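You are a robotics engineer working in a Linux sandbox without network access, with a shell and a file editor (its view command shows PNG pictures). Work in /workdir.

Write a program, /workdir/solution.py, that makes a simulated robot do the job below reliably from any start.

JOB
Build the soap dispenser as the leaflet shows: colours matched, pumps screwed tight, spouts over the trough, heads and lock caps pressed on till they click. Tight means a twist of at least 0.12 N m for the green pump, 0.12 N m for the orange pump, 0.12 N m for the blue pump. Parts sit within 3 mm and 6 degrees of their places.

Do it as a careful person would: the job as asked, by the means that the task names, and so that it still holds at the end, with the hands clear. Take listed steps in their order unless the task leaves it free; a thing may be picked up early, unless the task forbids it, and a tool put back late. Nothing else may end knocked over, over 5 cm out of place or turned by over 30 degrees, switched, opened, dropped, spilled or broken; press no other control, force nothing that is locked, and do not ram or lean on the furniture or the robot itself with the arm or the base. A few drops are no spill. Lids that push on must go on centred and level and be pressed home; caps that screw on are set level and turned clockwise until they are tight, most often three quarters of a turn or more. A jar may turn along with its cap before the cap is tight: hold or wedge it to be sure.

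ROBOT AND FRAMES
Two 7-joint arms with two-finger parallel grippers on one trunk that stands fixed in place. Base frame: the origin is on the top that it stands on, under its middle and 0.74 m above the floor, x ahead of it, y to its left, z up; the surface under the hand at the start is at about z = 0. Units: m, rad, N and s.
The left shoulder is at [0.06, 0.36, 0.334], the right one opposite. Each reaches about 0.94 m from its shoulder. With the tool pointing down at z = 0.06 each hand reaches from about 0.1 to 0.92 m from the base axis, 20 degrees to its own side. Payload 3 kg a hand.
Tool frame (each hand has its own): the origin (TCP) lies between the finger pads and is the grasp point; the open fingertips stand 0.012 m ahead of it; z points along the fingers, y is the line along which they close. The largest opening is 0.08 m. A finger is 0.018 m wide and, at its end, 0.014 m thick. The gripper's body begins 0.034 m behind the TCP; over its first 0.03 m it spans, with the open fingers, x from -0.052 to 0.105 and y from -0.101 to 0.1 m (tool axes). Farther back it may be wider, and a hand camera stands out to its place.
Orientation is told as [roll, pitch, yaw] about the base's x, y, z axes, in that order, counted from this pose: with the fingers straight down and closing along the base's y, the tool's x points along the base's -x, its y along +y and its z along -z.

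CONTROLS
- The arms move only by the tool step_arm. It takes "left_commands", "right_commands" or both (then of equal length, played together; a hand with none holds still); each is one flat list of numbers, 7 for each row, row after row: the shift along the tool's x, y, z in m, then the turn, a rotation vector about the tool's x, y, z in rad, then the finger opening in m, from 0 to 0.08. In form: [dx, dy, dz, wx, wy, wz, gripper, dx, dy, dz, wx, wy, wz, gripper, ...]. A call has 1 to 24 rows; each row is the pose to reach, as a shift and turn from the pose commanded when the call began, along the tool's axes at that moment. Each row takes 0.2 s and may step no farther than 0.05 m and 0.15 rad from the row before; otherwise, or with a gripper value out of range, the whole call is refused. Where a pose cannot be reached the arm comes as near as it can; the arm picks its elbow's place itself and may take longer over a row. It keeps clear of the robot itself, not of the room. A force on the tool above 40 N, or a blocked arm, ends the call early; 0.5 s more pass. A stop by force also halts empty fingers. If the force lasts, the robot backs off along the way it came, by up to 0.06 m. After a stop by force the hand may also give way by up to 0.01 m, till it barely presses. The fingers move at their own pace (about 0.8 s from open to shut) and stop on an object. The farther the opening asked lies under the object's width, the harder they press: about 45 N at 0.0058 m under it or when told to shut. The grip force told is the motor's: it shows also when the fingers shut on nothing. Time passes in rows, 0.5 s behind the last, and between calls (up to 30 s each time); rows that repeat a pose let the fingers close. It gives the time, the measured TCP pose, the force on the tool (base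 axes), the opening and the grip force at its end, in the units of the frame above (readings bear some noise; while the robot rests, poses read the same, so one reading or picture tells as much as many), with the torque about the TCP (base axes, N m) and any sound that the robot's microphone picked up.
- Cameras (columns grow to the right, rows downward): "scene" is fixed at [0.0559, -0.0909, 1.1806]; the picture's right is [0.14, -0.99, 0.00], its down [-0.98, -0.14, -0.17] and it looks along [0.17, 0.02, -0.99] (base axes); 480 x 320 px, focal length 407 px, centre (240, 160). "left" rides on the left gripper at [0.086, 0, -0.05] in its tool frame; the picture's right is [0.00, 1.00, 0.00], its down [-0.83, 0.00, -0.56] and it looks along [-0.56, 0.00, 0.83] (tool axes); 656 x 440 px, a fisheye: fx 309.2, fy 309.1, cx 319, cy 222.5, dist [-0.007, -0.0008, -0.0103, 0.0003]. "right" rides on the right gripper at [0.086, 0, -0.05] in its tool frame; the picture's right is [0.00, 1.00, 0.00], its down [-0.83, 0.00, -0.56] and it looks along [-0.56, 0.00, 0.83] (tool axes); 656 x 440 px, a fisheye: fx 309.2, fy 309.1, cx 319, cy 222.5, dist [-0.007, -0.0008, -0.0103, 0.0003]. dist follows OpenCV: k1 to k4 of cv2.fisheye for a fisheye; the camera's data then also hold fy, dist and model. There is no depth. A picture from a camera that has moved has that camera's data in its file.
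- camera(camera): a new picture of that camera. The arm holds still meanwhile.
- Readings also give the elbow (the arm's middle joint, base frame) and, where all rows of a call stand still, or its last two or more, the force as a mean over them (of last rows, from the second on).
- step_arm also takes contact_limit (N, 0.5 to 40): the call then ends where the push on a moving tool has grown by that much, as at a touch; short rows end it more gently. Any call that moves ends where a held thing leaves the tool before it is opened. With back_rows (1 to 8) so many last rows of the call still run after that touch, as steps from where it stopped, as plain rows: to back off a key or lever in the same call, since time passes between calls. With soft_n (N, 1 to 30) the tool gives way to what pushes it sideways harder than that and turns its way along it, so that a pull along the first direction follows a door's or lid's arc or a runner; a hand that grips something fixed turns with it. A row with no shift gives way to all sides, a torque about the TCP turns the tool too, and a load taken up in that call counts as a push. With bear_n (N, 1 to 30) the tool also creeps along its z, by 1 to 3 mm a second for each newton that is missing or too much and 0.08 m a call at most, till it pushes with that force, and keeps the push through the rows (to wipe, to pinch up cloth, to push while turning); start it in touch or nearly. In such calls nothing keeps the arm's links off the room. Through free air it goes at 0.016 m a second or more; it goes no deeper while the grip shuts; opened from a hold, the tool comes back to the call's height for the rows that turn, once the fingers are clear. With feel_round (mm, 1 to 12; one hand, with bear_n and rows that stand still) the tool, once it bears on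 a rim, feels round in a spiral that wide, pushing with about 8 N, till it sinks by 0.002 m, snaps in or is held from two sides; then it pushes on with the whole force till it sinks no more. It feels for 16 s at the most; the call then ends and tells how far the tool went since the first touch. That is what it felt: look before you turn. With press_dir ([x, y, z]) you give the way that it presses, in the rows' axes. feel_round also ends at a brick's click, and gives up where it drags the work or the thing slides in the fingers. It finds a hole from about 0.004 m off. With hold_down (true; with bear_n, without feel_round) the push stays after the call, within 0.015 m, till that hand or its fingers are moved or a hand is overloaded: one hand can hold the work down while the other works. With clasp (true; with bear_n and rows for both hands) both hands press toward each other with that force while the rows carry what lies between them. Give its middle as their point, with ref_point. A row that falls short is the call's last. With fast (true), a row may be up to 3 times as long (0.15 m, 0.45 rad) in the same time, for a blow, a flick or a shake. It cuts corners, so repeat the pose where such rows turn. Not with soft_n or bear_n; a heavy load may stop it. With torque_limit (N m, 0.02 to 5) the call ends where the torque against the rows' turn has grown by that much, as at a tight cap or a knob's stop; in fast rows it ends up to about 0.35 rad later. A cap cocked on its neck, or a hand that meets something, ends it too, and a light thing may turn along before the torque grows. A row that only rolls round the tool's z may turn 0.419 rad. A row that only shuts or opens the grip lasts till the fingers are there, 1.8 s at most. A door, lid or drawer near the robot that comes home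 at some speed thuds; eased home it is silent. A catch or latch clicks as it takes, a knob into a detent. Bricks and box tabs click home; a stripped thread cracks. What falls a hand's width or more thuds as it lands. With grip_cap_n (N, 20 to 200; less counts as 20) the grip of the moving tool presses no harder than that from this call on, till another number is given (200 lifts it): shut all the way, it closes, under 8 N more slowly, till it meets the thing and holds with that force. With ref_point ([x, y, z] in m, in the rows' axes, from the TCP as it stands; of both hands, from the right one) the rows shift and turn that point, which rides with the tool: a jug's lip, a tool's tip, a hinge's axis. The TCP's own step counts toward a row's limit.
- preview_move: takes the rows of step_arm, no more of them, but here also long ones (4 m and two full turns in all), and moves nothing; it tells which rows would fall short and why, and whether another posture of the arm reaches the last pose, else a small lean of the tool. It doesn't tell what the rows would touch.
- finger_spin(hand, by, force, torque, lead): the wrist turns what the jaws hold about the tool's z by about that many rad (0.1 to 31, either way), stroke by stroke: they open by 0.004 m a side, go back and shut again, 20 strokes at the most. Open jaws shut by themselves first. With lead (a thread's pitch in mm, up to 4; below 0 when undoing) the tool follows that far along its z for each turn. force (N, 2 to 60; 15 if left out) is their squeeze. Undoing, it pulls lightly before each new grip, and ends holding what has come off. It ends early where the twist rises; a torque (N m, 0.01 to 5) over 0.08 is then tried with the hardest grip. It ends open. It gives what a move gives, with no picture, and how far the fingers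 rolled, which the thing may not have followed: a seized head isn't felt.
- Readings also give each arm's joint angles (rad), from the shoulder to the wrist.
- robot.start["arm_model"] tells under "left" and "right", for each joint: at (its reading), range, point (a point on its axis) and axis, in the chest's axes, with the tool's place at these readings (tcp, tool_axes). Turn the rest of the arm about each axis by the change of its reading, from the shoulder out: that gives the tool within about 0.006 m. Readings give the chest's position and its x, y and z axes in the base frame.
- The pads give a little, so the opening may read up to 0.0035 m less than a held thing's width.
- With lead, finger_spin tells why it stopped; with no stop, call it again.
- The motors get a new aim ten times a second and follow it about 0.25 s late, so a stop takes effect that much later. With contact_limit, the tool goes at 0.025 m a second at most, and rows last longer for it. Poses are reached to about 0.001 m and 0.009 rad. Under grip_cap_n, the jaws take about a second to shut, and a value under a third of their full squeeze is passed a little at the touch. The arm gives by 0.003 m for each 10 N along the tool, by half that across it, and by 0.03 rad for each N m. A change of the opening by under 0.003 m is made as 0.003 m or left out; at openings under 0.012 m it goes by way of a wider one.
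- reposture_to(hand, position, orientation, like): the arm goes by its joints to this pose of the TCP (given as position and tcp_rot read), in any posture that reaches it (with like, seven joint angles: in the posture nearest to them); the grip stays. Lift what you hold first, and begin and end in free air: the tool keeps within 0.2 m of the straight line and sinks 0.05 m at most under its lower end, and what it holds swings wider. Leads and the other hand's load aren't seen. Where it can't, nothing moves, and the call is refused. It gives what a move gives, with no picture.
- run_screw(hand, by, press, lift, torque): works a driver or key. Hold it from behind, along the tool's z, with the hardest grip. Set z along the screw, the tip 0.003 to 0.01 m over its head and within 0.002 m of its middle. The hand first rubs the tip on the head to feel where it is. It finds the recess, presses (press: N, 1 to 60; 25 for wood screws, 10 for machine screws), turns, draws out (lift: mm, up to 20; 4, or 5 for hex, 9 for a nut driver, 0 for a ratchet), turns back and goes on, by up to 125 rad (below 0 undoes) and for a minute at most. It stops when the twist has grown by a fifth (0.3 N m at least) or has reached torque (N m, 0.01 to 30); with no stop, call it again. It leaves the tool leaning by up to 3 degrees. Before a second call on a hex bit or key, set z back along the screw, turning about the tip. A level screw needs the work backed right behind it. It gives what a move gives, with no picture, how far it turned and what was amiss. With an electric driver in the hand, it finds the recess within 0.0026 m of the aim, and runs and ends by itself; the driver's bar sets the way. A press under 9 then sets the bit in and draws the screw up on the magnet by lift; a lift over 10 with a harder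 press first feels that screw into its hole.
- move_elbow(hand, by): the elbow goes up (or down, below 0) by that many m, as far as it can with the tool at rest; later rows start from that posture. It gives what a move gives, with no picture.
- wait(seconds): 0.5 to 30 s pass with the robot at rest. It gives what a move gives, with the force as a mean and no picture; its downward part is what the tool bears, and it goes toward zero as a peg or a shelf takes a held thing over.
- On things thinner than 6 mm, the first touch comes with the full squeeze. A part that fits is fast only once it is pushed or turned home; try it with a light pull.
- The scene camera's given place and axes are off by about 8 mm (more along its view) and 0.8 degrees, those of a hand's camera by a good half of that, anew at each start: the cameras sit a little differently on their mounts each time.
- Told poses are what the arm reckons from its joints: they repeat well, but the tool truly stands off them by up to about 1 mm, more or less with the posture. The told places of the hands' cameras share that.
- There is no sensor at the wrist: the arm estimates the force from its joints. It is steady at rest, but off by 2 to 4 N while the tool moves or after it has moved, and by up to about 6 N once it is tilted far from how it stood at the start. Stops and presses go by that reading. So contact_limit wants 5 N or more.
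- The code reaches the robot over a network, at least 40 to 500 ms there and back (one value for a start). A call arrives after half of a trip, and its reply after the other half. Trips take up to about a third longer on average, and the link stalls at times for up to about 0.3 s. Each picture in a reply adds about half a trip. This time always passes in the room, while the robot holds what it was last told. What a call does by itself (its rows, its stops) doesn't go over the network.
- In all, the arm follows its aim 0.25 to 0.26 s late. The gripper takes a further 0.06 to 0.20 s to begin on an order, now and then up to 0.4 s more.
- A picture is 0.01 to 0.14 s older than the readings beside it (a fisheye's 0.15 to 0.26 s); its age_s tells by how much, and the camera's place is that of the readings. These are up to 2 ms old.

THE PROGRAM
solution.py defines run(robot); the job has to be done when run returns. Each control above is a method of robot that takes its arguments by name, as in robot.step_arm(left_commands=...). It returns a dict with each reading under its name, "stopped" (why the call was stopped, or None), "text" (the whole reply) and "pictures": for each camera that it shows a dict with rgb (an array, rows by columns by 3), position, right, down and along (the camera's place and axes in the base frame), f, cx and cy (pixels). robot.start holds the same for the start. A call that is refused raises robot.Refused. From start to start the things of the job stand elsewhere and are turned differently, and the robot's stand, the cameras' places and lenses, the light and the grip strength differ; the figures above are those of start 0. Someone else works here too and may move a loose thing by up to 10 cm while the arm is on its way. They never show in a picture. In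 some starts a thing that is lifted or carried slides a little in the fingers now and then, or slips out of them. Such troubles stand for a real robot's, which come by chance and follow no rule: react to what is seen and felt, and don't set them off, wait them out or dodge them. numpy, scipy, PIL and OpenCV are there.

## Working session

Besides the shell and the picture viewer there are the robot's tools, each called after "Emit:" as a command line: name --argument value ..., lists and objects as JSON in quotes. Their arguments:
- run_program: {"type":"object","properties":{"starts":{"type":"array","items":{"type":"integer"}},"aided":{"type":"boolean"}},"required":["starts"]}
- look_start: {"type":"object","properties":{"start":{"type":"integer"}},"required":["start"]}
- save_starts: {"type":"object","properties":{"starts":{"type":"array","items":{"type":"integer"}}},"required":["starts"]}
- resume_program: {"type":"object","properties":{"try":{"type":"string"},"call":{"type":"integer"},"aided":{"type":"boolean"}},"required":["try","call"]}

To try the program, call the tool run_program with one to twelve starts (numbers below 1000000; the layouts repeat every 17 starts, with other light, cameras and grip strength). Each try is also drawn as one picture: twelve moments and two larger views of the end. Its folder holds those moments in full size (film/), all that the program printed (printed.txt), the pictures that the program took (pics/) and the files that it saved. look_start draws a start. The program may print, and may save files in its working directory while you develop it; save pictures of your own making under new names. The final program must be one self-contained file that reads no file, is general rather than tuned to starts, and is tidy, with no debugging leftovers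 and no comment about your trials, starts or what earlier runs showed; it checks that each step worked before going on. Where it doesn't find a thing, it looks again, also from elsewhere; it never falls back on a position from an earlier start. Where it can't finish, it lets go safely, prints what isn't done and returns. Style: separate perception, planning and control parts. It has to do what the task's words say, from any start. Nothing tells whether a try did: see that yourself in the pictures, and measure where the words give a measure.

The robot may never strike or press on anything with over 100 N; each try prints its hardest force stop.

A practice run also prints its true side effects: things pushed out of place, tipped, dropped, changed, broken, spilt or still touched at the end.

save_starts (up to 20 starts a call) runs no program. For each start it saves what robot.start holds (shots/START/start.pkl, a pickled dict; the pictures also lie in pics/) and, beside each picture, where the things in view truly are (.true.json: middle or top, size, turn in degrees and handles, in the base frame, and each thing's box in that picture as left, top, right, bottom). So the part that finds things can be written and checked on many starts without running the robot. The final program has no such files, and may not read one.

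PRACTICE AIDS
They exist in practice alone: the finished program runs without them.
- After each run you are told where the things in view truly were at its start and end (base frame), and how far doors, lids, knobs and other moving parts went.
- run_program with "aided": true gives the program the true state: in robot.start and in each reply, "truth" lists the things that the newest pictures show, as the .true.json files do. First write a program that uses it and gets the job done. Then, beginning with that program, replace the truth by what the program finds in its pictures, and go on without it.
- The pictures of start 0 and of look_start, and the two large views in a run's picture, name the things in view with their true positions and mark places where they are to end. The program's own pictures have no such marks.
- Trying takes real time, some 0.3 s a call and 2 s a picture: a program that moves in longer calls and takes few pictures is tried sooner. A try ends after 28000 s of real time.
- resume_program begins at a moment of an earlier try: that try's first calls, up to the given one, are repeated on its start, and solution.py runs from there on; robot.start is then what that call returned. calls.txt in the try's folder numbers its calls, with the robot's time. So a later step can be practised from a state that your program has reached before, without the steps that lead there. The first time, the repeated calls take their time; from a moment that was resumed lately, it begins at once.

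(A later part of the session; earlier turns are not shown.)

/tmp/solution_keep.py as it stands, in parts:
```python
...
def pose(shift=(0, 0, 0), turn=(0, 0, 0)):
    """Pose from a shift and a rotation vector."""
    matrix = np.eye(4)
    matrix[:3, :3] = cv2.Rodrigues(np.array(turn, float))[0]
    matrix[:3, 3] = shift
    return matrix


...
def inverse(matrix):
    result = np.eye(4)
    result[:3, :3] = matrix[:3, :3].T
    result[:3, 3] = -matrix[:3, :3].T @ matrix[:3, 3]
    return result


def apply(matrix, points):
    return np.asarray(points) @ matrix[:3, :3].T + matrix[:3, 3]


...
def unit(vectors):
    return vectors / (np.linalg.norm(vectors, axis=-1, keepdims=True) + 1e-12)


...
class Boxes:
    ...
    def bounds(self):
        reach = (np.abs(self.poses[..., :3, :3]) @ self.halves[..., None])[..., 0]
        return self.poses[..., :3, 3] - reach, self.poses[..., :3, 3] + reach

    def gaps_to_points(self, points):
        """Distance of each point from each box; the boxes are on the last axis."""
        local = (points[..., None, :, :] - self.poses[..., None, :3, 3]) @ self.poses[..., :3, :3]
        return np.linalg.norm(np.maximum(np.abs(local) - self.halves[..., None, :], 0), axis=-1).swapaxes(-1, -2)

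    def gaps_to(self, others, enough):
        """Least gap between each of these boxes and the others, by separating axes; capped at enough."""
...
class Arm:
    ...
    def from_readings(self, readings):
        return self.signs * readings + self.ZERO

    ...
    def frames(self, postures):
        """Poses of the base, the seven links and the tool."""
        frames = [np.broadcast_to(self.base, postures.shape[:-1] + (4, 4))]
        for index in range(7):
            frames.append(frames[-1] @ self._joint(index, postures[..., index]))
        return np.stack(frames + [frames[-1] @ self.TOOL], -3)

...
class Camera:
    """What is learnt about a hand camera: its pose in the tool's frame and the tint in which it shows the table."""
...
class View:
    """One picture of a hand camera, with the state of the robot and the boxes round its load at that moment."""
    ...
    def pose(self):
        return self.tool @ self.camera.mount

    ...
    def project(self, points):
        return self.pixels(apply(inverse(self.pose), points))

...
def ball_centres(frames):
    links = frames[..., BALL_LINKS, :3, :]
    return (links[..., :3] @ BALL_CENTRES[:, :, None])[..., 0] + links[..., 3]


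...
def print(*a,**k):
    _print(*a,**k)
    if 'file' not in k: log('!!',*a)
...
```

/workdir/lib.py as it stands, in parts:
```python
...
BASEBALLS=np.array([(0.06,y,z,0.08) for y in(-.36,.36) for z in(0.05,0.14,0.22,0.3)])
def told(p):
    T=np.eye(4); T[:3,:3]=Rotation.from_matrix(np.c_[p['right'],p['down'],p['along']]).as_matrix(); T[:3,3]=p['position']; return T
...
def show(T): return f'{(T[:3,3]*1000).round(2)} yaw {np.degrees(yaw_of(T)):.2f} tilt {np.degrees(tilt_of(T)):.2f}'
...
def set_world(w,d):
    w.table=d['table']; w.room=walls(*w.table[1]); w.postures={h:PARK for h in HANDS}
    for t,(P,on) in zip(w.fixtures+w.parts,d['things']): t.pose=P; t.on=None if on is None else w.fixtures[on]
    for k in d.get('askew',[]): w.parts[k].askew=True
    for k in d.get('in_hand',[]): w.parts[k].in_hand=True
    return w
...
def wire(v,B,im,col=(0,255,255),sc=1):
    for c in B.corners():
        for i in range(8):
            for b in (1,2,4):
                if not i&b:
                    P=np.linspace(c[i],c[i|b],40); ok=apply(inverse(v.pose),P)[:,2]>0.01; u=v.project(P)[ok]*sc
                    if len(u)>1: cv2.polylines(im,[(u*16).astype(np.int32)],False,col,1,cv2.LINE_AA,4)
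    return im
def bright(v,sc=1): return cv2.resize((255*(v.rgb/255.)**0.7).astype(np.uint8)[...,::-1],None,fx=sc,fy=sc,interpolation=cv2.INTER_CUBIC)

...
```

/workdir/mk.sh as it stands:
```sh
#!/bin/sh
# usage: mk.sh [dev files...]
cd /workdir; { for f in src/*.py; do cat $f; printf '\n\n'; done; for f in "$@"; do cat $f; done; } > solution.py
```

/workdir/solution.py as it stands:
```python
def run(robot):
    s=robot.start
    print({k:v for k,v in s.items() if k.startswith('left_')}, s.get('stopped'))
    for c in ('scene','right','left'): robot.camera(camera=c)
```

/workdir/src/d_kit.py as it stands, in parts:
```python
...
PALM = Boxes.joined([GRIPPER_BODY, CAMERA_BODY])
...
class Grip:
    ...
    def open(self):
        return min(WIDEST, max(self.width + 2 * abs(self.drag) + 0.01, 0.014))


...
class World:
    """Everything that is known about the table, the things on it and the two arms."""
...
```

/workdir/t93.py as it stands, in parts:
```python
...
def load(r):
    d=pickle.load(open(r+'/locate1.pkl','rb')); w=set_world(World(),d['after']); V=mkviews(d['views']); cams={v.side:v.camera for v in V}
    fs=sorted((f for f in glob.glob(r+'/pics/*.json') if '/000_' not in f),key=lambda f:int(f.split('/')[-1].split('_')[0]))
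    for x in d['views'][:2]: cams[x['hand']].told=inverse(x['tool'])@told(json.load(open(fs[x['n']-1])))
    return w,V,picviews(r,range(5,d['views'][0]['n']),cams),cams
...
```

```bash
cd /workdir && ./mk.sh && python -c "
import cv2, numpy as np
a=[cv2.imread('runs/041_start82/pics/'+n) for n in ('1190_scene.png','1191_right.png','1192_left.png')]
a[0]=cv2.resize(a[0],(1312,875),interpolation=cv2.INTER_CUBIC)
cv2.imwrite('pics/a.png',np.vstack([a[0],np.hstack(a[1:])]))
"; cat dev/hook.py dev/drop.py
```

```text
import pickle,time
np.set_printoptions(precision=3,suppress=True,linewidth=170)
_LOG=open('log.txt','w'); CLK=[0]
def log(*a): print(*a,file=_LOG,flush=True)
_print=print
def print(*a,**k):
    _print(*a,**k)
    if 'file' not in k: log('!!',*a)
def show(T): return '['+' '.join(f'{x:.1f}' for x in T[:3,3]*1000)+'|'+' '.join(f'{x:.1f}' for x in np.degrees(turn_of(T)))+']'
_vi=View.__init__
def _vi2(s,picture,*a): _vi(s,picture,*a); s.pic={k:picture[k] for k in('rgb','f','fy','cx','cy','dist')}; s.opening=a[1]
View.__init__=_vi2
_lk=Hand.look; NV=[0]
def _lk2(s):
    v=_lk(s); v.side=s.name; NV[0]+=1; v.n=NV[0]; w=s.world
    v.load=s.load and (w.parts.index(s.load.part),s.load.held)
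    if w.stand.pose is not None: pickle.dump(dict(vdict(v),world=wdict(w)),open(f'v{v.n}.pkl','wb'))
    return v
Hand.look=_lk2
def vdict(v): return dict(pic=v.pic,tool=v.tool,mount=v.camera.mount,tint=v.camera.table_tint,balls=v.balls,hand=v.side,opening=v.opening,load=v.load,n=v.n)
def wdict(w): return dict(table=w.table,things=[(t.pose,None if t.on is None else w.fixtures.index(t.on)) for t in w.fixtures+w.parts],in_hand=[k for k,p in enumerate(w.parts) if p.in_hand],askew=[k for k,p in enumerate(w.parts) if p.askew])
_loc=locate; NL=[0]; QUIET=[0]
def locate(w,views):
    QUIET[0]=1; before=wdict(w); d=_loc(w,views); NL[0]+=1; QUIET[0]=0
    pickle.dump(dict(views=[vdict(v) for v in views],before=before,after=wdict(w)),open(f'locate{NL[0]}.pkl','wb'))
    moved=[f'{t}{show(t.pose)}' for t,(P,_) in zip(w.fixtures+w.parts,before['things']) if P is not None and t.pose is not None and distance(P,t.pose)>0.006]
    log('locate',NL[0],len(views),'doubt',[str(t) for t in d],'moved',moved); return d
_cal=calibrate
def calibrate(t,g,V,sc):
    QUIET[0]=1; f,M=_cal(t,g,V,sc); QUIET[0]=0
    if f>0.5: log('cal',len(V),round(f,2),show(inverse(V[0].camera.mount)@M))
    return f,M
_ar=Adjustment.refine
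def _ar2(s):
    r=_ar(s)
    if len(s.things)>1: log('adjust',round(r,2),*[show(inverse(M)@c.mount) for M,c in zip(s.mounts,s.cameras)])
    return r
Adjustment.refine=_ar2
_fit=fit
def fit(thing,guess,views,play,*a,**k):
    f=_fit(thing,guess,views,play,*a,**k)
    if not QUIET[0] and NL[0]: log(f'     fit v{views[-1].n} {thing} {play[0]*1000:.1f}',show(inverse(guess)@f.pose),f'{f.support:.2f}/{f.count}')
    return f
_rd=Hand._read
def _rd2(s,r):
    CLK[0]=r.get('clock')
    try: _rd(s,r)
    finally:
        if s.stopped or r.get('heard'): log(f'     t={CLK[0]} z={s.pose[2,3]*1000:.1f} F={s.force} Tz={s.torque[2]:.2f} w={s.width}',r.get('heard') or '',s.stopped[:150])
Hand._read=_rd2
def _trace(cls,name,before,after=None):
    f=getattr(cls,name)
    def g(s,*a,**k):
        if before: log(before(s,*a,**k))
        r=f(s,*a,**k)
        if after: log(after(s,r,*a,**k))
        return r
    setattr(cls,name,g)
_trace(Builder,'take',lambda s,w:f"== t={CLK[0]} cpu={time.process_time():.0f} take {w.part} {w.hand} grip#{w.part.kind.grips.index(w.grip) if w.grip in w.part.kind.grips else -1} {w.grip.cost:.1f}+{w.take.cost:.1f}+{w.leave.cost:.1f} {'' if w.seats else 'RELAY '+show(w.leave.place)}",lambda s,r,w:f'   took {r} w={s.crew.hands[w.hand].width}')
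def _rel(s,h): p=h.load.part; return show(inverse(s.world.goal(p,p.pose))@p.pose)
_trace(Builder,'seat',lambda s,h,short:f'   touch {_rel(s,h)} short={short}',lambda s,r,h,short:f'   seated {_rel(s,h)} fast={h.load.part.fast}')
_trace(Builder,'recover',lambda s,afresh:f'== t={CLK[0]} recover {afresh}',lambda s,r,afresh:f'   recovered t={CLK[0]} cpu={time.process_time():.0f}')
_trace(Scout,'seek_stand',None,lambda s,r,h:f'   seek {r} {show(s.world.stand.pose)}{tline(s.world.stand)}')
_trace(Builder,'screw',lambda s,p:f'== t={CLK[0]} screw {p}',lambda s,r,p:f'   screwed t={CLK[0]}')
_trace(Builder,'tap_home',lambda s,p:f'== t={CLK[0]} tap {p}')
_trace(Hand,'steer',None,lambda s,r,t,P:f'   miss {((apply(s.pose,P)-apply(t,P))[:,:2]*1000).round(1).tolist()}')

# ---- truth logging (aided tries only)
KN={'dispenser stand':STAND,'square bottle':BOTTLE,'name plate':PLATE,'lock bar':BAR,'drip trough':TROUGH,'pump':PUMP,'pump head':HEAD,'lock cap':CAP}
MID={STAND:(0,0,.0535),BOTTLE:(0,0,.051),PLATE:(0,0,.016),BAR:(0,0,.003),TROUGH:(0,0,.0085),PUMP:(0,0,-.0146),HEAD:(0,-.0205,.01),CAP:(0,0,.0097)}
TRUTH=[None]; SEEN={}
def truth_of(th):
    best=None
    for t in TRUTH[0] or []:
        n=t['name']; col=n.split()[0] if n.split()[0] in COLOURS else ''
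        if KN.get(n[len(col):].strip()) is th.kind and col==th.colour:
            e=np.array(t['centre'])-apply(th.pose,MID[th.kind])
            if best is None or np.linalg.norm(e)<np.linalg.norm(best[0]): best=(e,t)
    return best
def tline(th):
    b=truth_of(th)
    if not b: return ''
    e,t=b; return f" T{(e@th.pose[:3,:3]*1000).round(1).tolist()} yaw{np.degrees(wrap(np.radians(t['yaw'])-yaw_of(th.pose),2*math.pi/th.kind.turns)) if th.kind.turns!=ROUND else 0:.1f} tilt{t['tilt']}/{np.degrees(tilt_of(th.pose)):.0f}"
class Spy:
    def __init__(s,r): s._r=r
    def __getattr__(s,k): return getattr(s._r,k)
    def camera(s,**k):
        r=s._r.camera(**k); TRUTH[0]=r.get('truth')
        for t in TRUTH[0] or []:
            old=SEEN.get(t['name']); c=np.array(t['centre']); SEEN[t['name']]=(c,t['yaw'],t['tilt'])
            held=any(p.in_hand and t['name'].startswith(p.colour) and KN.get(t['name'][len(p.colour):].strip()) is p.kind for p in W[0].parts)
            if held: SEEN[t['name']]=None
            elif old and t['name']!='lock cap' and (np.linalg.norm(c-old[0])>0.0035 or abs(t['tilt']-old[2])>4): log(f"   ** v{NV[0]+1} {t['name']} {old[0]} -> {c} yaw {old[1]}->{t['yaw']} tilt {t['tilt']}")
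        return r
W=[None]
_bi=Builder.__init__
def _bi2(s,robot): _bi(s,Spy(robot)); W[0]=s.world
Builder.__init__=_bi2
_fih=fit_in_hand
def fit_in_hand(world,part,held,view):
    f=_fih(world,part,held,view); log(f'   hand v{view.n} before{tline(replace(part,pose=view.tool@held))} after{tline(replace(part,pose=view.tool@f.pose))} d={show(inverse(held)@f.pose)}'); return f
_vd=vdict
def vdict(v): return dict(_vd(v),truth=TRUTH[0])
_cf=confirm
def confirm(world,thing,views,shift,**k):
    r=_cf(world,thing,views,shift,**k)
    if shift<=1 and thing.kind in MID: log(f'       {thing} {r}{tline(thing)}')
    return r
_pl=Hand.play
def _pl2(s,tools,**o):
    t0=s.torque[2]; r=_pl(s,tools,**o)
    if len(tools)==2 and tools[0] is tools[1]: log(f'     test Tz {t0:.2f} -> {s.torque[2]:.2f} lag {angle_between(s.pose,tools[0]):.3f} z={s.pose[2,3]*1000:.1f}')
    if 'torque_limit' in o: log(f'     stroke {r} Tz {t0:.2f} -> {s.torque[2]:.2f} Fz {s.force[2]} z={s.pose[2,3]*1000:.1f} w={s.width}')
    return r
Hand.play=_pl2
_fis=fit_in_seat
def fit_in_seat(world,part,view):
    QUIET[0]=1; r=_fis(world,part,view); QUIET[0]=0
    log(f'   inseat v{view[-1].n} {part}', None if r is None else show(inverse(part.pose)@r)+tline(replace(part,pose=r))); return r
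_ff=find_fallen
def find_fallen(world,survey,part):
    f=_ff(world,survey,part); log(f'   fallen {part} {show(f.pose)} {f.support:.2f}/{f.count} askew={part.askew}{tline(replace(part,pose=f.pose))}'); return f
def _rp(s,**k):
    try: return s._r.reposture_to(**k)
    except s._r.Refused as e:
        log('   REFUSED',k['hand'],'from',W[0].postures[k['hand']].round(3).tolist(),'to',ARMS[k['hand']].from_readings(np.array(k['like'])).round(3).tolist(),'other',W[0].postures[OTHER[k['hand']]].round(2).tolist(),e); raise
Spy.reposture_to=_rp

# ---- practice only: open the fingers now and then in mid carry
DROP={}; ATTEMPTS=5
_run=run
def run(robot):
    rng=np.random.default_rng(int(sum(int(p['rgb'].sum()) for p in robot.start['pictures'].values())))
    for group in DROP_GROUPS: DROP[int(rng.choice(group))]=int(rng.integers(0,3))
    log('inject',DROP); _run(robot)
def _due(s):
    k=s.load and s.world.parts.index(s.load.part)
    return k if s.load and k in DROP else None
_sw=Hand.swing
def _sw2(s,posture,split=True):
    k=_due(s)
    if k is not None:
        DROP[k]-=1
        if DROP[k]<0:
            del DROP[k]; log(f'   INJECT {s.load.part} {show(s.load.part.pose)}')
            s.robot.step_arm(**{f'{s.name}_commands':[0,0,0,0,0,0,0.08]*3}); s.play([s.aim]*6)
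    _sw(s,posture,split)
Hand.swing=_sw2
_aim=Builder.aim
def _aim2(s,hand,way,closely):
    if _due(hand) is not None: DROP[_due(hand)]=0; hand.swing(hand.posture)
    return _aim(s,hand,way,closely)
Builder.aim=_aim2
def _build(self):
    self.scout.calibrate(self.scout.learn_room()); self.scout.survey(recalibrate=True); trouble=None
    for part in self.world.parts:
        if part.kind in GOES_ON and not self.world.part(GOES_ON[part.kind],part.colour).done: continue
        if part.kind in (CAP,PUMP) and not self.world.part(BAR).done: continue
        for attempt in range(ATTEMPTS):
            try:
                if trouble: self.recover(afresh=attempt%2==0)
                trouble=None; self.install(part); break
            except Trouble as t: trouble=t; print(f'{part}: {t}')
Builder.build=_build
DROP_GROUPS=[[0,1,2],[3,7],[4,5,6],[8,9],[10,11,12],[13,14,15]]
```

View /workdir/pics/a.png

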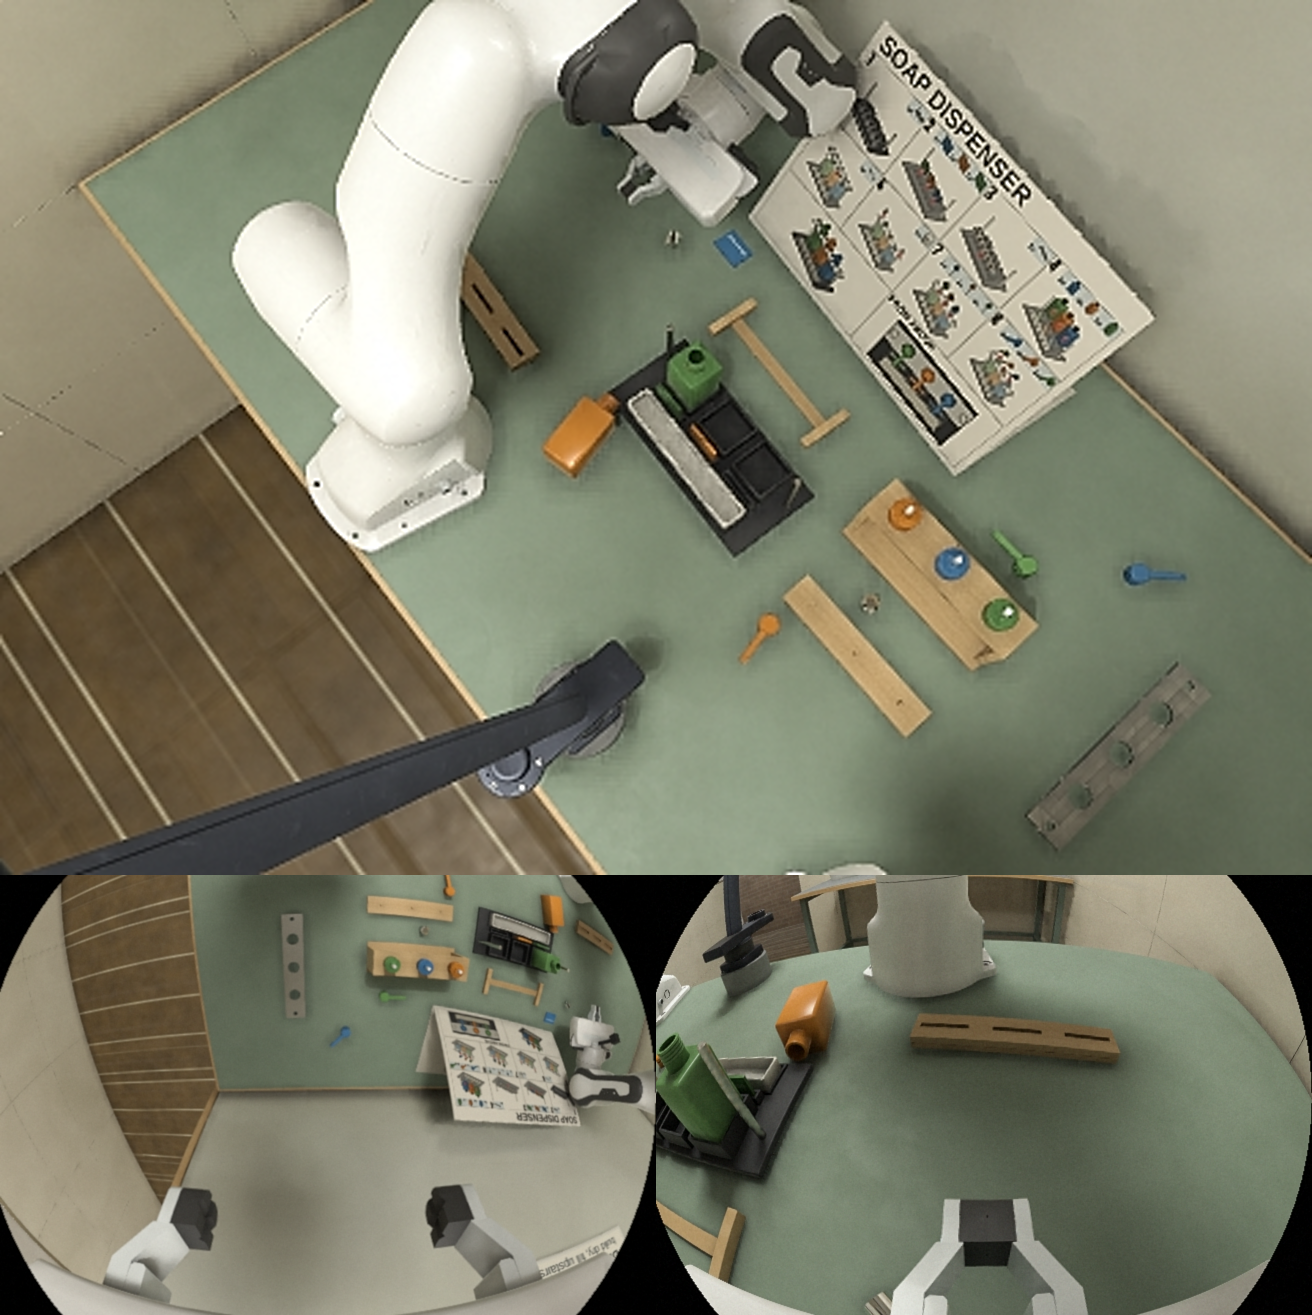

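```bash
cd /workdir && cat lib.py; cat src/c_arm.py; grep -n "LEAFLET" src/*.py; cat runs/041_start82/pics/1191_right.json; cat runs/041_start82/pics/1190_scene.json
```

```text
import os,glob,pickle,time,sys,warnings
import numpy as np
for _f in sorted(glob.glob('/workdir/src/*.py')): exec(compile(open(_f).read(),_f,'exec'))
DEBUG=False
np.set_printoptions(precision=4,suppress=True,linewidth=170)
BASEBALLS=np.array([(0.06,y,z,0.08) for y in(-.36,.36) for z in(0.05,0.14,0.22,0.3)])
def told(p):
    T=np.eye(4); T[:3,:3]=Rotation.from_matrix(np.c_[p['right'],p['down'],p['along']]).as_matrix(); T[:3,3]=p['position']; return T
def oldview(run,n,mount=None,opening=0.08):
    d=pickle.load(open(f'{run}/{n}.pkl','rb')); p=d['pic']; tool=np.eye(4); tool[:3,3],tool[:3,:3]=d['pose']
    M=np.eye(4); M[:3,:3]=np.c_[(0,1,0),(-0.8267,0,-0.5627),(-0.5627,0,0.8267)]; M[:3,:3]=Rotation.from_matrix(M[:3,:3]).as_matrix(); M[:3,3]=(0.086,0,-0.05)
    v=View(p,told(p)@inverse(M),opening,Camera(M,None) if mount is None else mount,BASEBALLS); v.rgb=p['rgb']
    if v.camera.table_tint is None: v.camera.table_tint=mode_tint(v)
    v.x=0; v.name=n; v.truth=d.get('truth'); return v
def show(T): return f'{(T[:3,3]*1000).round(2)} yaw {np.degrees(yaw_of(T)):.2f} tilt {np.degrees(tilt_of(T)):.2f}'
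def overlay(items,size=(480,360),cols=4,name='pics/a.png',pad=12,whole=False):
    """items: (view,[(kind,pose)...],scenery,label)"""
    ims=[]
    for v,things,scen,label in items:
        uvs=[v.project(EdgeScan(k,P,v,scen,2).points) for k,P in things]; uv=np.vstack(uvs+[np.zeros((0,2))])
        if not len(uv) or whole: lo,hi=np.array([0,0.]),np.array([656,440.])
        else: lo,hi=uv.min(0)-pad,uv.max(0)+pad
        sc=min(size[0]/(hi-lo)[0],size[1]/(hi-lo)[1]); c=(lo+hi)/2
        M=np.array([[-sc,0,size[0]/2+sc*c[0]],[0,-sc,size[1]/2+sc*c[1]]])
        im=cv2.warpAffine(v.rgb,M,size,flags=cv2.INTER_CUBIC); im=(255*(im/255.)**0.7).astype(np.uint8)
        for u,col in zip(uvs,itertools.cycle([(255,0,60),(255,255,0),(0,255,255)])):
            for q in u@M[:,:2].T+M[:,2]: cv2.circle(im,(int(q[0]*16),int(q[1]*16)),12,col,-1,cv2.LINE_AA,4)
        cv2.putText(im,label,(3,14),0,0.5,(255,255,0)); ims.append(im)
    cols=min(cols,len(ims))
    while len(ims)%cols: ims.append(ims[0]*0)
    cv2.imwrite(name,np.vstack([np.hstack(ims[i:i+cols]) for i in range(0,len(ims),cols)])[...,::-1])

def mode_tint(v):
    t=v.raw_tint.values[20:-20:3,100:-100:3].reshape(-1,2); c=np.median(t,0)
    for r in(0.1,0.06,0.04,0.03,0.03): c=t[np.linalg.norm(t-c,axis=1)<r].mean(0)
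    return c

def views_of(f,told=False):
    cams={}; V=[]
    for d in pickle.load(open(f,'rb')):
        cam=cams.setdefault(d['hand'],Camera(d['told'] if told else d['mount'],d['tint']))
        v=View(d['pic'],d['tool'],0.08,cam,d['balls']); v.rgb=d['pic']['rgb']; v.side=d['hand']; V.append(v)
    return V

def survey_views(run):
    cams={}; out={}
    for f in ('mid','cal_left','cal_right','high'):
        out[f]=[]
        for d in pickle.load(open(f'{run}/{f}.pkl','rb')):
            cam=cams.setdefault(d['hand'],Camera(d['mount'],d['tint']))
            if f.startswith('cal'): cam.mount=d['mount']
            v=View(d['pic'],d['tool'],0.08,cam,d['balls']); v.rgb=d['pic']['rgb']; v.side=d['hand']; out[f].append(v)
    return out
def srun(i): return sorted(glob.glob(f'runs/02[0-2]_start{i}/mid.pkl'))[-1][:-8]
def set_world(w,d):
    w.table=d['table']; w.room=walls(*w.table[1]); w.postures={h:PARK for h in HANDS}
    for t,(P,on) in zip(w.fixtures+w.parts,d['things']): t.pose=P; t.on=None if on is None else w.fixtures[on]
    for k in d.get('askew',[]): w.parts[k].askew=True
    for k in d.get('in_hand',[]): w.parts[k].in_hand=True
    return w
def mkviews(L):
    cams={}; V=[]
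    for d in L:
        v=View(d['pic'],d['tool'],d.get('opening',0.08),cams.setdefault(d['hand'],Camera(d['mount'],d['tint'])),d['balls']); v.rgb=d['pic']['rgb']; v.side=d['hand']; V.append(v)
    return V
def wdict(w): return dict(table=w.table,things=[(t.pose,None if t.on is None else w.fixtures.index(t.on)) for t in w.fixtures+w.parts])
Ls=pickle.load(open('/workdir/layouts.pkl','rb'))
def err(i,t):
    o=[]
    if t.pose is None: return (999,0)
    for k,c,P in Ls[i%17]:
        if k==t.kind.name and c==t.colour:
            D=inverse(P)@t.pose; o.append((np.linalg.norm(D[:3,3])*1000,0 if t.kind.turns==ROUND else np.degrees(wrap(yaw_of(D),2*math.pi/t.kind.turns))))
    return min(o) if o else (-1,0)
def errs(i,w): return ' '.join(f'{t}!{e[0]:.0f}/{e[1]:.0f}' for t in w.fixtures+w.parts for e in[err(i,t)] if e[0]>2.5 or abs(e[1])>2.5)
def found(i): return set_world(World(),pickle.load(open(f'/workdir/found{i}.pkl','rb')))
BGR={'green':(60,160,60),'orange':(0,130,255),'blue':(220,100,30),'wood':(120,170,200),'grey':(110,110,110)}
def topmap(w,label='',extra=(),sc=480,x=(-0.1,0.85),y=(-0.7,0.85)):
    im=np.full((int((x[1]-x[0])*sc),int((y[1]-y[0])*sc),3),255,np.uint8)
    def px(P): return np.c_[(y[1]-P[:,1])*sc,(x[1]-P[:,0])*sc]
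    def draw(B,col,fill=True):
        for c in B.corners():
            h=cv2.convexHull((px(c)*16).astype(np.int32))
            cv2.fillConvexPoly(im,h,col,cv2.LINE_AA,4) if fill else cv2.polylines(im,[h],True,col,1,cv2.LINE_AA,4)
    draw(w.room,(220,220,220)); draw(ROBOT_FITTINGS,(200,200,200))
    for s in(-1,1): cv2.circle(im,tuple(px(np.array([[0.06,0.36*s]]))[0].astype(int)),int(0.07*sc),(150,150,150),1)
    for t in w.things: draw(t.hull,BGR[t.tint] if t.kind not in(BAR,TROUGH,CAP) else (200,0,200),t.kind is not LEAFLET and t.kind is not STAND)
    for B,col in extra: draw(B,col,False)
    cv2.putText(im,label,(3,16),0,0.6,(0,0,0)); return im
def sheet(ims,cols=2,name='pics/a.png'):
    ims=list(ims)
    while len(ims)%cols: ims.append(ims[0]*0)
    cv2.imwrite(name,np.vstack([np.hstack(ims[i:i+cols]) for i in range(0,len(ims),cols)]))
def orthoview(v,c,half,z,px=500):
    g=np.linspace(half,-half,px); P=np.stack([c[0]+g[:,None]+0*g,c[1]+g[None,:]+0*g[:,None],z+0*g[:,None]+0*g],-1)
    im=cv2.remap(v.rgb,v.project(P).astype(np.float32),None,cv2.INTER_CUBIC); im=(255*(im/255.)**0.8).astype(np.uint8)[...,::-1].copy()
    for a in np.arange(-1,1,0.05):
        for ax in (0,1):
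            k=int(round((c[ax]+half-a)/(2*half)*(px-1)))
            if 0<=k<px:
                s=im[k] if ax==0 else im[:,k]; s[::6]=(0,255,255)
                cv2.putText(im,f'{a*1000:.0f}',(0,k) if ax==0 else (k,10),0,0.35,(0,255,255))
    return im
def wire(v,B,im,col=(0,255,255),sc=1):
    for c in B.corners():
        for i in range(8):
            for b in (1,2,4):
                if not i&b:
                    P=np.linspace(c[i],c[i|b],40); ok=apply(inverse(v.pose),P)[:,2]>0.01; u=v.project(P)[ok]*sc
                    if len(u)>1: cv2.polylines(im,[(u*16).astype(np.int32)],False,col,1,cv2.LINE_AA,4)
    return im
def bright(v,sc=1): return cv2.resize((255*(v.rgb/255.)**0.7).astype(np.uint8)[...,::-1],None,fx=sc,fy=sc,interpolation=cv2.INTER_CUBIC)

def lv(run,n):
    """a logged view and the world at that time"""
    d=pickle.load(open(f'{run}/v{n}.pkl','rb')); w=set_world(World(),d['world'])
    for k in d['world'].get('in_hand',[]): w.parts[k].in_hand=True
    load=d['load'] and w.parts[d['load'][0]].kind.shape.hull.at(d['load'][1])
    if os.path.exists(f'{run}/mounts.pkl'): d['mount']=pickle.load(open(f'{run}/mounts.pkl','rb'))[d['hand']]
    v=View(d['pic'],d['tool'],d['opening'],Camera(d['mount'],d['tint']),d['balls'],load); v.truth=d.get('truth'); v.rgb=d['pic']['rgb']; v.side=d['hand']; v.load=d['load']; v.n=n
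    return v,w
def crop(v,point,half=60,size=400,label='',draw=()):
    c=v.project(np.array([point]))[0]; sc=size/(2*half)
    M=np.array([[-sc,0,size/2+sc*c[0]],[0,-sc,size/2+sc*c[1]]])
    im=cv2.warpAffine(v.rgb,M,(size,size),flags=cv2.INTER_CUBIC); im=(255*(im/255.)**0.7).astype(np.uint8)[...,::-1].copy()
    for pts,col in draw:
        for q in v.project(pts)@M[:,:2].T+M[:,2]: cv2.circle(im,(int(q[0]*16),int(q[1]*16)),12,col,-1,cv2.LINE_AA,4)
    cv2.putText(im,label,(3,14),0,0.5,(0,255,255)); return im
# ======================================================================================
# Arm kinematics
# ======================================================================================

class Arm:
    """Kinematics of one seven-joint arm. Postures are arrays whose last axis holds the joint angles."""

    OFFSETS = (0, 0, 0, 0.0825, -0.0825, 0, 0.088)
    LENGTHS = (0.333, 0, 0.316, 0, 0.384, 0, 0)
    TWISTS = (0, -1, 1, 1, -1, 1, 1)
    READING_RANGE = np.array([(-2.862, -1.728, -2.862, 0.105, -2.862, -0.576, -3.647),
                              (2.862, 1.728, 2.862, 3.037, 2.862, 3.124, 2.077)])
    TOOL = planar(z=0.207, yaw=0.75 * math.pi)
    ZERO = np.array([0, 0, 0, 0, 0, math.pi, math.pi / 4])

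    def __init__(self, hand):
        self.hand = hand
        self.side = 1 if hand == "left" else -1
        self.base = planar(0.06, 0.36 * self.side, 0.001)
        self.signs = np.array([-self.side, 1, -self.side, -1, -self.side, -1, -self.side])
        self.low, self.high = np.sort(self.from_readings(self.READING_RANGE), axis=0)
        self.links = [pose((a, 0, 0), (twist * math.pi / 2, 0, 0)) @ planar(z=d)
                      for a, d, twist in zip(self.OFFSETS, self.LENGTHS, self.TWISTS)]

    def from_readings(self, readings):
        return self.signs * readings + self.ZERO

    def to_readings(self, posture):
        return self.signs * (posture - self.ZERO)

    def _joint(self, index, angles):
        turn = np.zeros(np.shape(angles) + (4, 4))
        turn[..., 0, 0] = turn[..., 1, 1] = np.cos(angles)
        turn[..., 1, 0] = np.sin(angles)
        turn[..., 0, 1] = -turn[..., 1, 0]
        turn[..., 2, 2] = turn[..., 3, 3] = 1
        return self.links[index] @ turn

    def frames(self, postures):
        """Poses of the base, the seven links and the tool."""
        frames = [np.broadcast_to(self.base, postures.shape[:-1] + (4, 4))]
        for index in range(7):
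            frames.append(frames[-1] @ self._joint(index, postures[..., index]))
        return np.stack(frames + [frames[-1] @ self.TOOL], -3)

    def tool(self, postures):
        return self.frames(postures)[..., -1, :, :]

    def slack(self, postures):
        """Distance of the joints from their nearest limit."""
        return np.minimum(postures - self.low, self.high - postures).min(-1)

    def postures(self, tool, samples=120):
        """A spread of all postures that reach the tool pose, in closed form for each angle of the last joint."""
        q7 = np.linspace(self.low[6], self.high[6], samples)
        wrist = inverse(self.base) @ tool @ inverse(self.TOOL) @ np.linalg.inv(self._joint(6, q7))
        shoulder = np.einsum("nij,ni->nj", wrist[:, :3, :3], (0, 0, self.LENGTHS[0]) - wrist[:, :3, 3])
        offset, upper, lower = self.OFFSETS[3], self.LENGTHS[2], self.LENGTHS[4]
        a, b = math.hypot(upper, offset), math.hypot(lower, offset)
        with np.errstate(invalid="ignore"):
            q4 = (np.arccos((a * a + b * b - np.sum(shoulder ** 2, 1)) / (2 * a * b)) - math.pi
                  - math.atan2(offset, upper) - math.atan2(offset, lower))
            across = offset - offset * np.cos(q4) - upper * np.sin(q4)
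            along = -lower + offset * np.sin(q4) - upper * np.cos(q4)
            spread = np.arccos(along / np.hypot(shoulder[:, 0], shoulder[:, 1]))
        found = []
        for sign in (-1, 1):
            q6 = (np.arctan2(shoulder[:, 0], shoulder[:, 1]) + sign * spread) % (2 * math.pi)
            forward = shoulder[:, 0] * np.cos(q6) - shoulder[:, 1] * np.sin(q6)
            q5 = np.arctan2(shoulder[:, 2] / across, forward / across)
            forearm = self._joint(3, q4) @ self._joint(4, q5) @ self._joint(5, q6)
            turn = wrist[:, :3, :3] @ forearm[:, :3, :3].transpose(0, 2, 1)
            for flip in (-1, 1):
                q1 = np.arctan2(flip * turn[:, 1, 2], flip * turn[:, 0, 2])
                q2 = flip * np.arccos(np.clip(turn[:, 2, 2], -1, 1))
                q3 = np.arctan2(flip * turn[:, 2, 1], -flip * turn[:, 2, 0])
                found.append(np.c_[q1, q2, q3, q4, q5, q6, q7])
        found = np.vstack(found)
        return found[self.slack(found) > 0]

    def jacobian(self, frames):
        axes, points = frames[..., 1:8, :3, 2], frames[..., 1:8, :3, 3]
        swing = np.cross(axes, frames[..., 8:, :3, 3] - points)
        return np.concatenate([swing, axes], -1).swapaxes(-1, -2)

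    def agility(self, frames):
        """The Jacobian's least singular value. Where it is small, the force that the arm reckons is far off."""
        return np.linalg.svd(self.jacobian(frames), compute_uv=False)[..., -1]

    def follow(self, postures, tool):
        """The nearest postures that reach a tool pose close by, and which of them got there."""
        for _ in range(5):
            frames = self.frames(postures)
            now = frames[..., -1, :, :]
            error = np.concatenate([tool[:3, 3] - now[..., :3, 3],
                                    np.cross(now[..., :3, :3], tool[:3, :3], axis=-2).sum(-1) / 2], -1)
            if np.abs(error).max() < 1e-5:
                break
            jacobian = self.jacobian(frames)
            square = jacobian @ jacobian.swapaxes(-1, -2) + 1e-5 * np.eye(6)
            postures = postures + (jacobian.swapaxes(-1, -2) @ np.linalg.solve(square, error[..., None]))[..., 0]
        return postures, np.abs(error).max(-1) < 1e-3


ARMS = {hand: Arm(hand) for hand in HANDS}
src/d_kit.py:207:LEAFLET = Kind("leaflet", Shape(8.0).box(0, 153, -1, 0, 420, 306).solid(0, 158, -100, -8, 410, 286), turns=1, matte=False,
src/d_kit.py:289:        self.fixtures = [Thing(kind) for kind in (STAND, LEAFLET, RACK, HOLDER, BOARD, CRADLE)]
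src/f_find.py:264:    matches = survey_of(world, views).matches(world.leaflet, LEAFLET.rests[0], 1, np.radians(np.arange(-160, -20, 2)))
src/i_scout.py:79:                marks = [thing for thing in world.besides(*doubtful) if thing.kind not in (LEAFLET, CRADLE, PLATE, CAP)]
{"position": [0.2957, -0.3587, 0.7055], "right": [0.0032, 1.0, 0.0012], "down": [0.8273, -0.0033, 0.5618], "along": [0.5618, -0.0009, -0.8273], "f": 309.2, "cx": 319.0, "cy": 222.5, "fy": 309.1, "dist": [-0.007, -0.0008, -0.0103, 0.0003], "model": "fisheye", "age_s": 0.17}{"position": [0.0309, -0.0871, 1.1091], "right": [0.7548, -0.6559, 0.0], "down": [-0.6198, -0.7132, -0.3273], "along": [0.2147, 0.2471, -0.9449], "f": 356.6, "cx": 240.0, "cy": 160.0, "age_s": 0.112}
```

```bash
cd /workdir && sed -n 200,215p src/d_kit.py; sed -n 255,275p src/f_find.py; ./lg.sh 040_start82 "t=1902" 8 12 1 | cut -c1-220; cat > t118.py <<'EOF'
from lib import *
import json
run='runs/040_start82'
d=pickle.load(open(f'{run}/locate10.pkl','rb')); w=set_world(World(),d['after'])
print('leaflet',show(w.leaflet.pose), w.table)
q=ARMS['left'].from_readings(np.array([-0.045, 0.764, -0.072, 1.82, -0.087, 1.881, -0.098]))
F=ARMS['left'].frames(q); C=ball_centres(F); print(show(F[-1]))
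H=w.leaflet.hull
print(H.bounds())
g=H.gaps_to_points(C).min(-1)-BALL_RADII
for b,c,x in zip(BALLS,C,g):
    if x<0.1: print(b,c*1000,round(x*1000,1))
print('palm',PALM.at(F[-1]).gaps_to(H,0.2))
j=json.load(open('runs/041_start82/pics/1191_right.json')); rgb=cv2.imread('runs/041_start82/pics/1191_right.png')[...,::-1].copy()
pic=dict(j,rgb=rgb); M=d['views'][0]['mount']
mr=[v['mount'] for v in d['views'] if v['hand']=='right']
tool=ARMS['right'].tool(PARK)
v=View(pic,tool,0.08,Camera(mr[0] if mr else inverse(tool)@told(j),np.zeros(2)),BASEBALLS); v.rgb=rgb
im=bright(v,4); wire(v,H,im,sc=4); wire(v,PALM.at(F[-1]),im,(255,0,255),sc=4)
for c,r in zip(C[18:],BALL_RADII[18:]):
    ray=unit(c-v.pose[:3,3]); a=unit(np.cross(ray,(0,0,1))); b=np.cross(ray,a); t=np.linspace(0,6.29,60)[:,None]
    cv2.polylines(im,[(v.project(c+r*(np.cos(t)*a+np.sin(t)*b))*4*16).astype(np.int32)],True,(0,0,255),1,cv2.LINE_AA,4)
cv2.imwrite('pics/a.png',im[400:1150,1600:])
EOF
python t118.py
```

```text
HOLDER_SLOTS = [planar(x, 0, 0.006) for x in (-0.07, 0, 0.07)]
HOLDER = Kind("plate holder", Shape(3.0).box(0, 0, 0, 13, 201, 40), level=9, tint="wood")
RACK = Kind("pump rack", Shape(3.0).box(0, 0, 82, 90, 210, 52).box(0, 0, 0, 7, 210, 72)
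            .solid(-101, 0, 7, 82, 8, 52).solid(101, 0, 7, 82, 8, 52), level=45, tint="wood")
CRADLE = Kind("bar rest", Shape().solid(0, 0, 0, 6, 200, 30).solid(-93, 0, 0, 12, 14, 72).solid(93, 0, 0, 12, 14, 72))
BOARD = Kind("head board", Shape(3.0).box(0, 0, 0, 8, 200, 40).solid(-70, 0, 8, 16, 6, 6).solid(0, 0, 8, 16, 6, 6)
             .solid(70, 0, 8, 16, 6, 6), level=6, tint="wood")
LEAFLET = Kind("leaflet", Shape(8.0).box(0, 153, -1, 0, 420, 306).solid(0, 158, -100, -8, 410, 286), turns=1, matte=False,
               rests=(resting(0, 62),))


@dataclass(eq=False)
class Thing:
    """One thing on the table, what it rests on, and for a part of the kit its seat in the stand's frame."""
    kind: Kind
    colour: str = ""

def fit_leaflet(world, place, views):
    for shift in (10, 4):
        place = fit(world.leaflet, place, views, spread(shift, shift, 0.5, 0.3, 0.2, shift / 6), [], upright(place)).pose
    return place


def find_leaflet(world, views):
    """The leaflet leans at the back of the table and faces the robot."""
    matches = survey_of(world, views).matches(world.leaflet, LEAFLET.rests[0], 1, np.radians(np.arange(-160, -20, 2)))
    return fit_leaflet(world, matches[0][1], views) if matches else None


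def find_fallen(world, survey, part):
    """Where a part lies that has fallen: anywhere in one of its usual ways, or askew near the place where it fell."""
    def merit(fitted):
        sunken = apply(fitted.pose, part.kind.shape.points)[:, 2].min() < -3 * MM
        return fitted.evidence * (0.7 if sunken or part.kind is BOTTLE and fitted.pose[2, 2] < -0.3 else 1)

    part.handled = True
    at_rest, axes = replace(part, askew=False), np.eye(3)[{HEAD: [1], PLATE: [0, 1]}.get(part.kind, [0])]
   fallen lock cap [170.5 400.2 9.4|49.8 -93.4 -93.4] 0.63/510 askew=False T[347.3, 0.6, -425.6] yaw0.0 tilt0/90
locate 10 18 doubt [] moved ['lock cap[170.5 400.2 9.4|49.8 -93.4 -93.4]']
   recovered t=1827.5 cpu=351
== t=1827.5 cpu=359 take orange bottle left grip#-1 5.2+2.5+0.8 RELAY [380.0 427.5 0.0|0.0 0.0 0.0]
       orange bottle True T[0.1, 0.3, 1.8] yaw-5.7 tilt90/90
       orange bottle True T[0.1, 0.3, 1.9] yaw-5.7 tilt90/90
   took True w=0.0461
   hand v263 before T[0.7, -0.5, 1.4] yaw0.0 tilt0/0 after T[1.4, -0.5, 1.8] yaw0.0 tilt0/0 d=[-0.8 -0.0 -0.4|-0.0 0.0 -0.0]
     t=1902.9 z=100.1 F=[-1.6  0.3  1.4] Tz=0.01 w=0.0461  stopped in row 12 (left hand): the arm was blocked (forearm on something outside)
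!! orange bottle: something is in the way
== t=1902.9 recover False
   seek True [308.6 141.9 0.0|-0.0 -0.0 -93.1] T[0.9, 0.5, 0.5] yaw0.1 tilt0/0
   recovered t=1920.6 cpu=374
   hand v267 before T[1.5, -0.1, 1.7] yaw0.1 tilt0/0 after T[1.6, -0.1, 2.2] yaw0.1 tilt0/0 d=[-0.1 0.0 -0.5|0.0 -0.0 -0.0]
     t=1933.7 z=96.9 F=[-1.9 -0.6  2.1] Tz=0.08 w=0.0461  stopped in row 13 (left hand): the arm was blocked
!! orange bottle: something is in the way
== t=1933.7 recover True
   seek True [308.7 141.0 0.0|-0.0 -0.0 -93.2] T[-0.0, 0.3, 0.5] yaw0.2 tilt0/0
   hand v271 before T[0.9, -0.4, 2.6] yaw0.1 tilt0/0 after T[0.8, -0.4, 2.7] yaw0.1 tilt0/0 d=[0.1 0.0 -0.1|0.0 -0.0 -0.0]
     t=1962.6 z=93.1 F=[ 0.  -0.7  1.7] Tz=0.06 w=0.0461  stopped in row 13 (left hand): the arm was blocked
!! orange bottle: something is in the way
leaflet [520.67 128.74   1.81] yaw -94.63 tilt 61.53 [[-0.0875 -0.6425]
 [ 0.7425  0.9425]]
[428.44 427.7   89.11] yaw -179.89 tilt 103.87
(array([[ 0.5037, -0.0927,  0.0011],
       [ 0.5182, -0.0945, -0.0329]]), array([[0.6839, 0.3381, 0.271 ],
       [0.7678, 0.3319, 0.2628]]))
[ 5  0 30  0 54] [607.7118 448.7533 226.6384] 73.9
[ 6  0  0  0 54] [608.3973 418.8986 223.7706] 45.6
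[ 6 45  0  0 50] [619.1392 423.3214 180.2959] 43.8
[ 6 88 35  0 50] [663.3825 427.5216 147.1463] 54.5
[  6  88 -12   0  50] [617.7539 427.5566 135.8758] 45.8
[ 7  0  0 70 48] [561.4462 427.5998 121.9674] 52.8
palm [0.0405 0.0487 0.0756 0.0883 0.0156 0.1322]
```

View /workdir/pics/a.png

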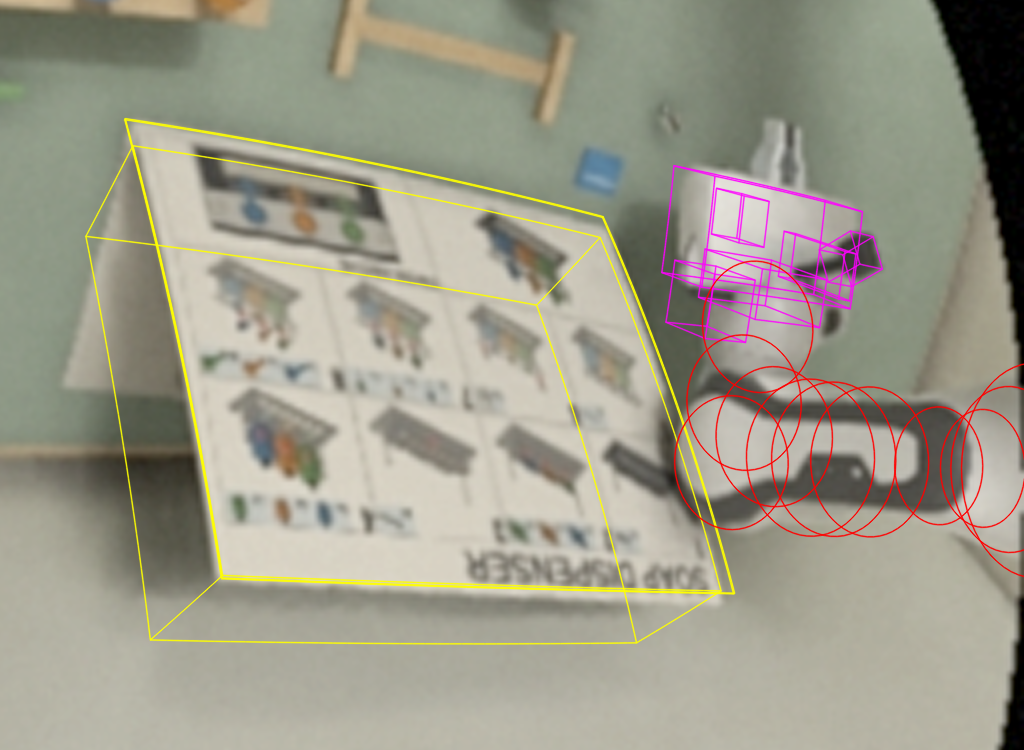

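```bash
cd /workdir && cat > t119.py <<'EOF'
from lib import *
import json
def draw(rgb,j,qs,sc=3):
    T=told(j); im=cv2.resize(rgb,None,fx=sc,fy=sc,interpolation=cv2.INTER_CUBIC)
    def pr(P):
        p=apply(inverse(T),P); return (p[:,:2]/p[:,2:]*j['f']+(j['cx'],j['cy']))*sc
    for h,r in qs.items():
        q=ARMS[h].from_readings(np.array(r)); F=ARMS[h].frames(q); C=ball_centres(F)
        for c,r,l in zip(C,BALL_RADII,BALL_LINKS):
            ray=unit(c-T[:3,3]); a=unit(np.cross(ray,(0,1,0.1))); b=np.cross(ray,a); t=np.linspace(0,6.29,60)[:,None]
            cv2.polylines(im,[(pr(c+r*(np.cos(t)*a+np.sin(t)*b))*16).astype(np.int32)],True,[(0,0,255),(0,200,0),(255,0,0)][l%3],1,cv2.LINE_AA,4)
    return im
j=json.load(open('runs/041_start82/pics/1190_scene.json')); rgb=cv2.imread('runs/041_start82/pics/1190_scene.png')
a=draw(rgb,j,{'left':[-0.045, 0.764, -0.072, 1.82, -0.087, 1.881, -0.098]})
j=json.load(open('start0/pics/000_scene.json')); rgb=cv2.imread('start0/pics/000_scene.png')
b=draw(rgb,j,{'left':[0.305, 0.386, 0.072, 1.665, -0.03, 1.091, 0.386],'right':[-0.232, -0.471, 0.023, 2.569, 0.01, 1.042, -0.218]})
cv2.imwrite('pics/a.png',np.vstack([a[:700],b]))
EOF
python t119.py
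```

```text
(no output)
```

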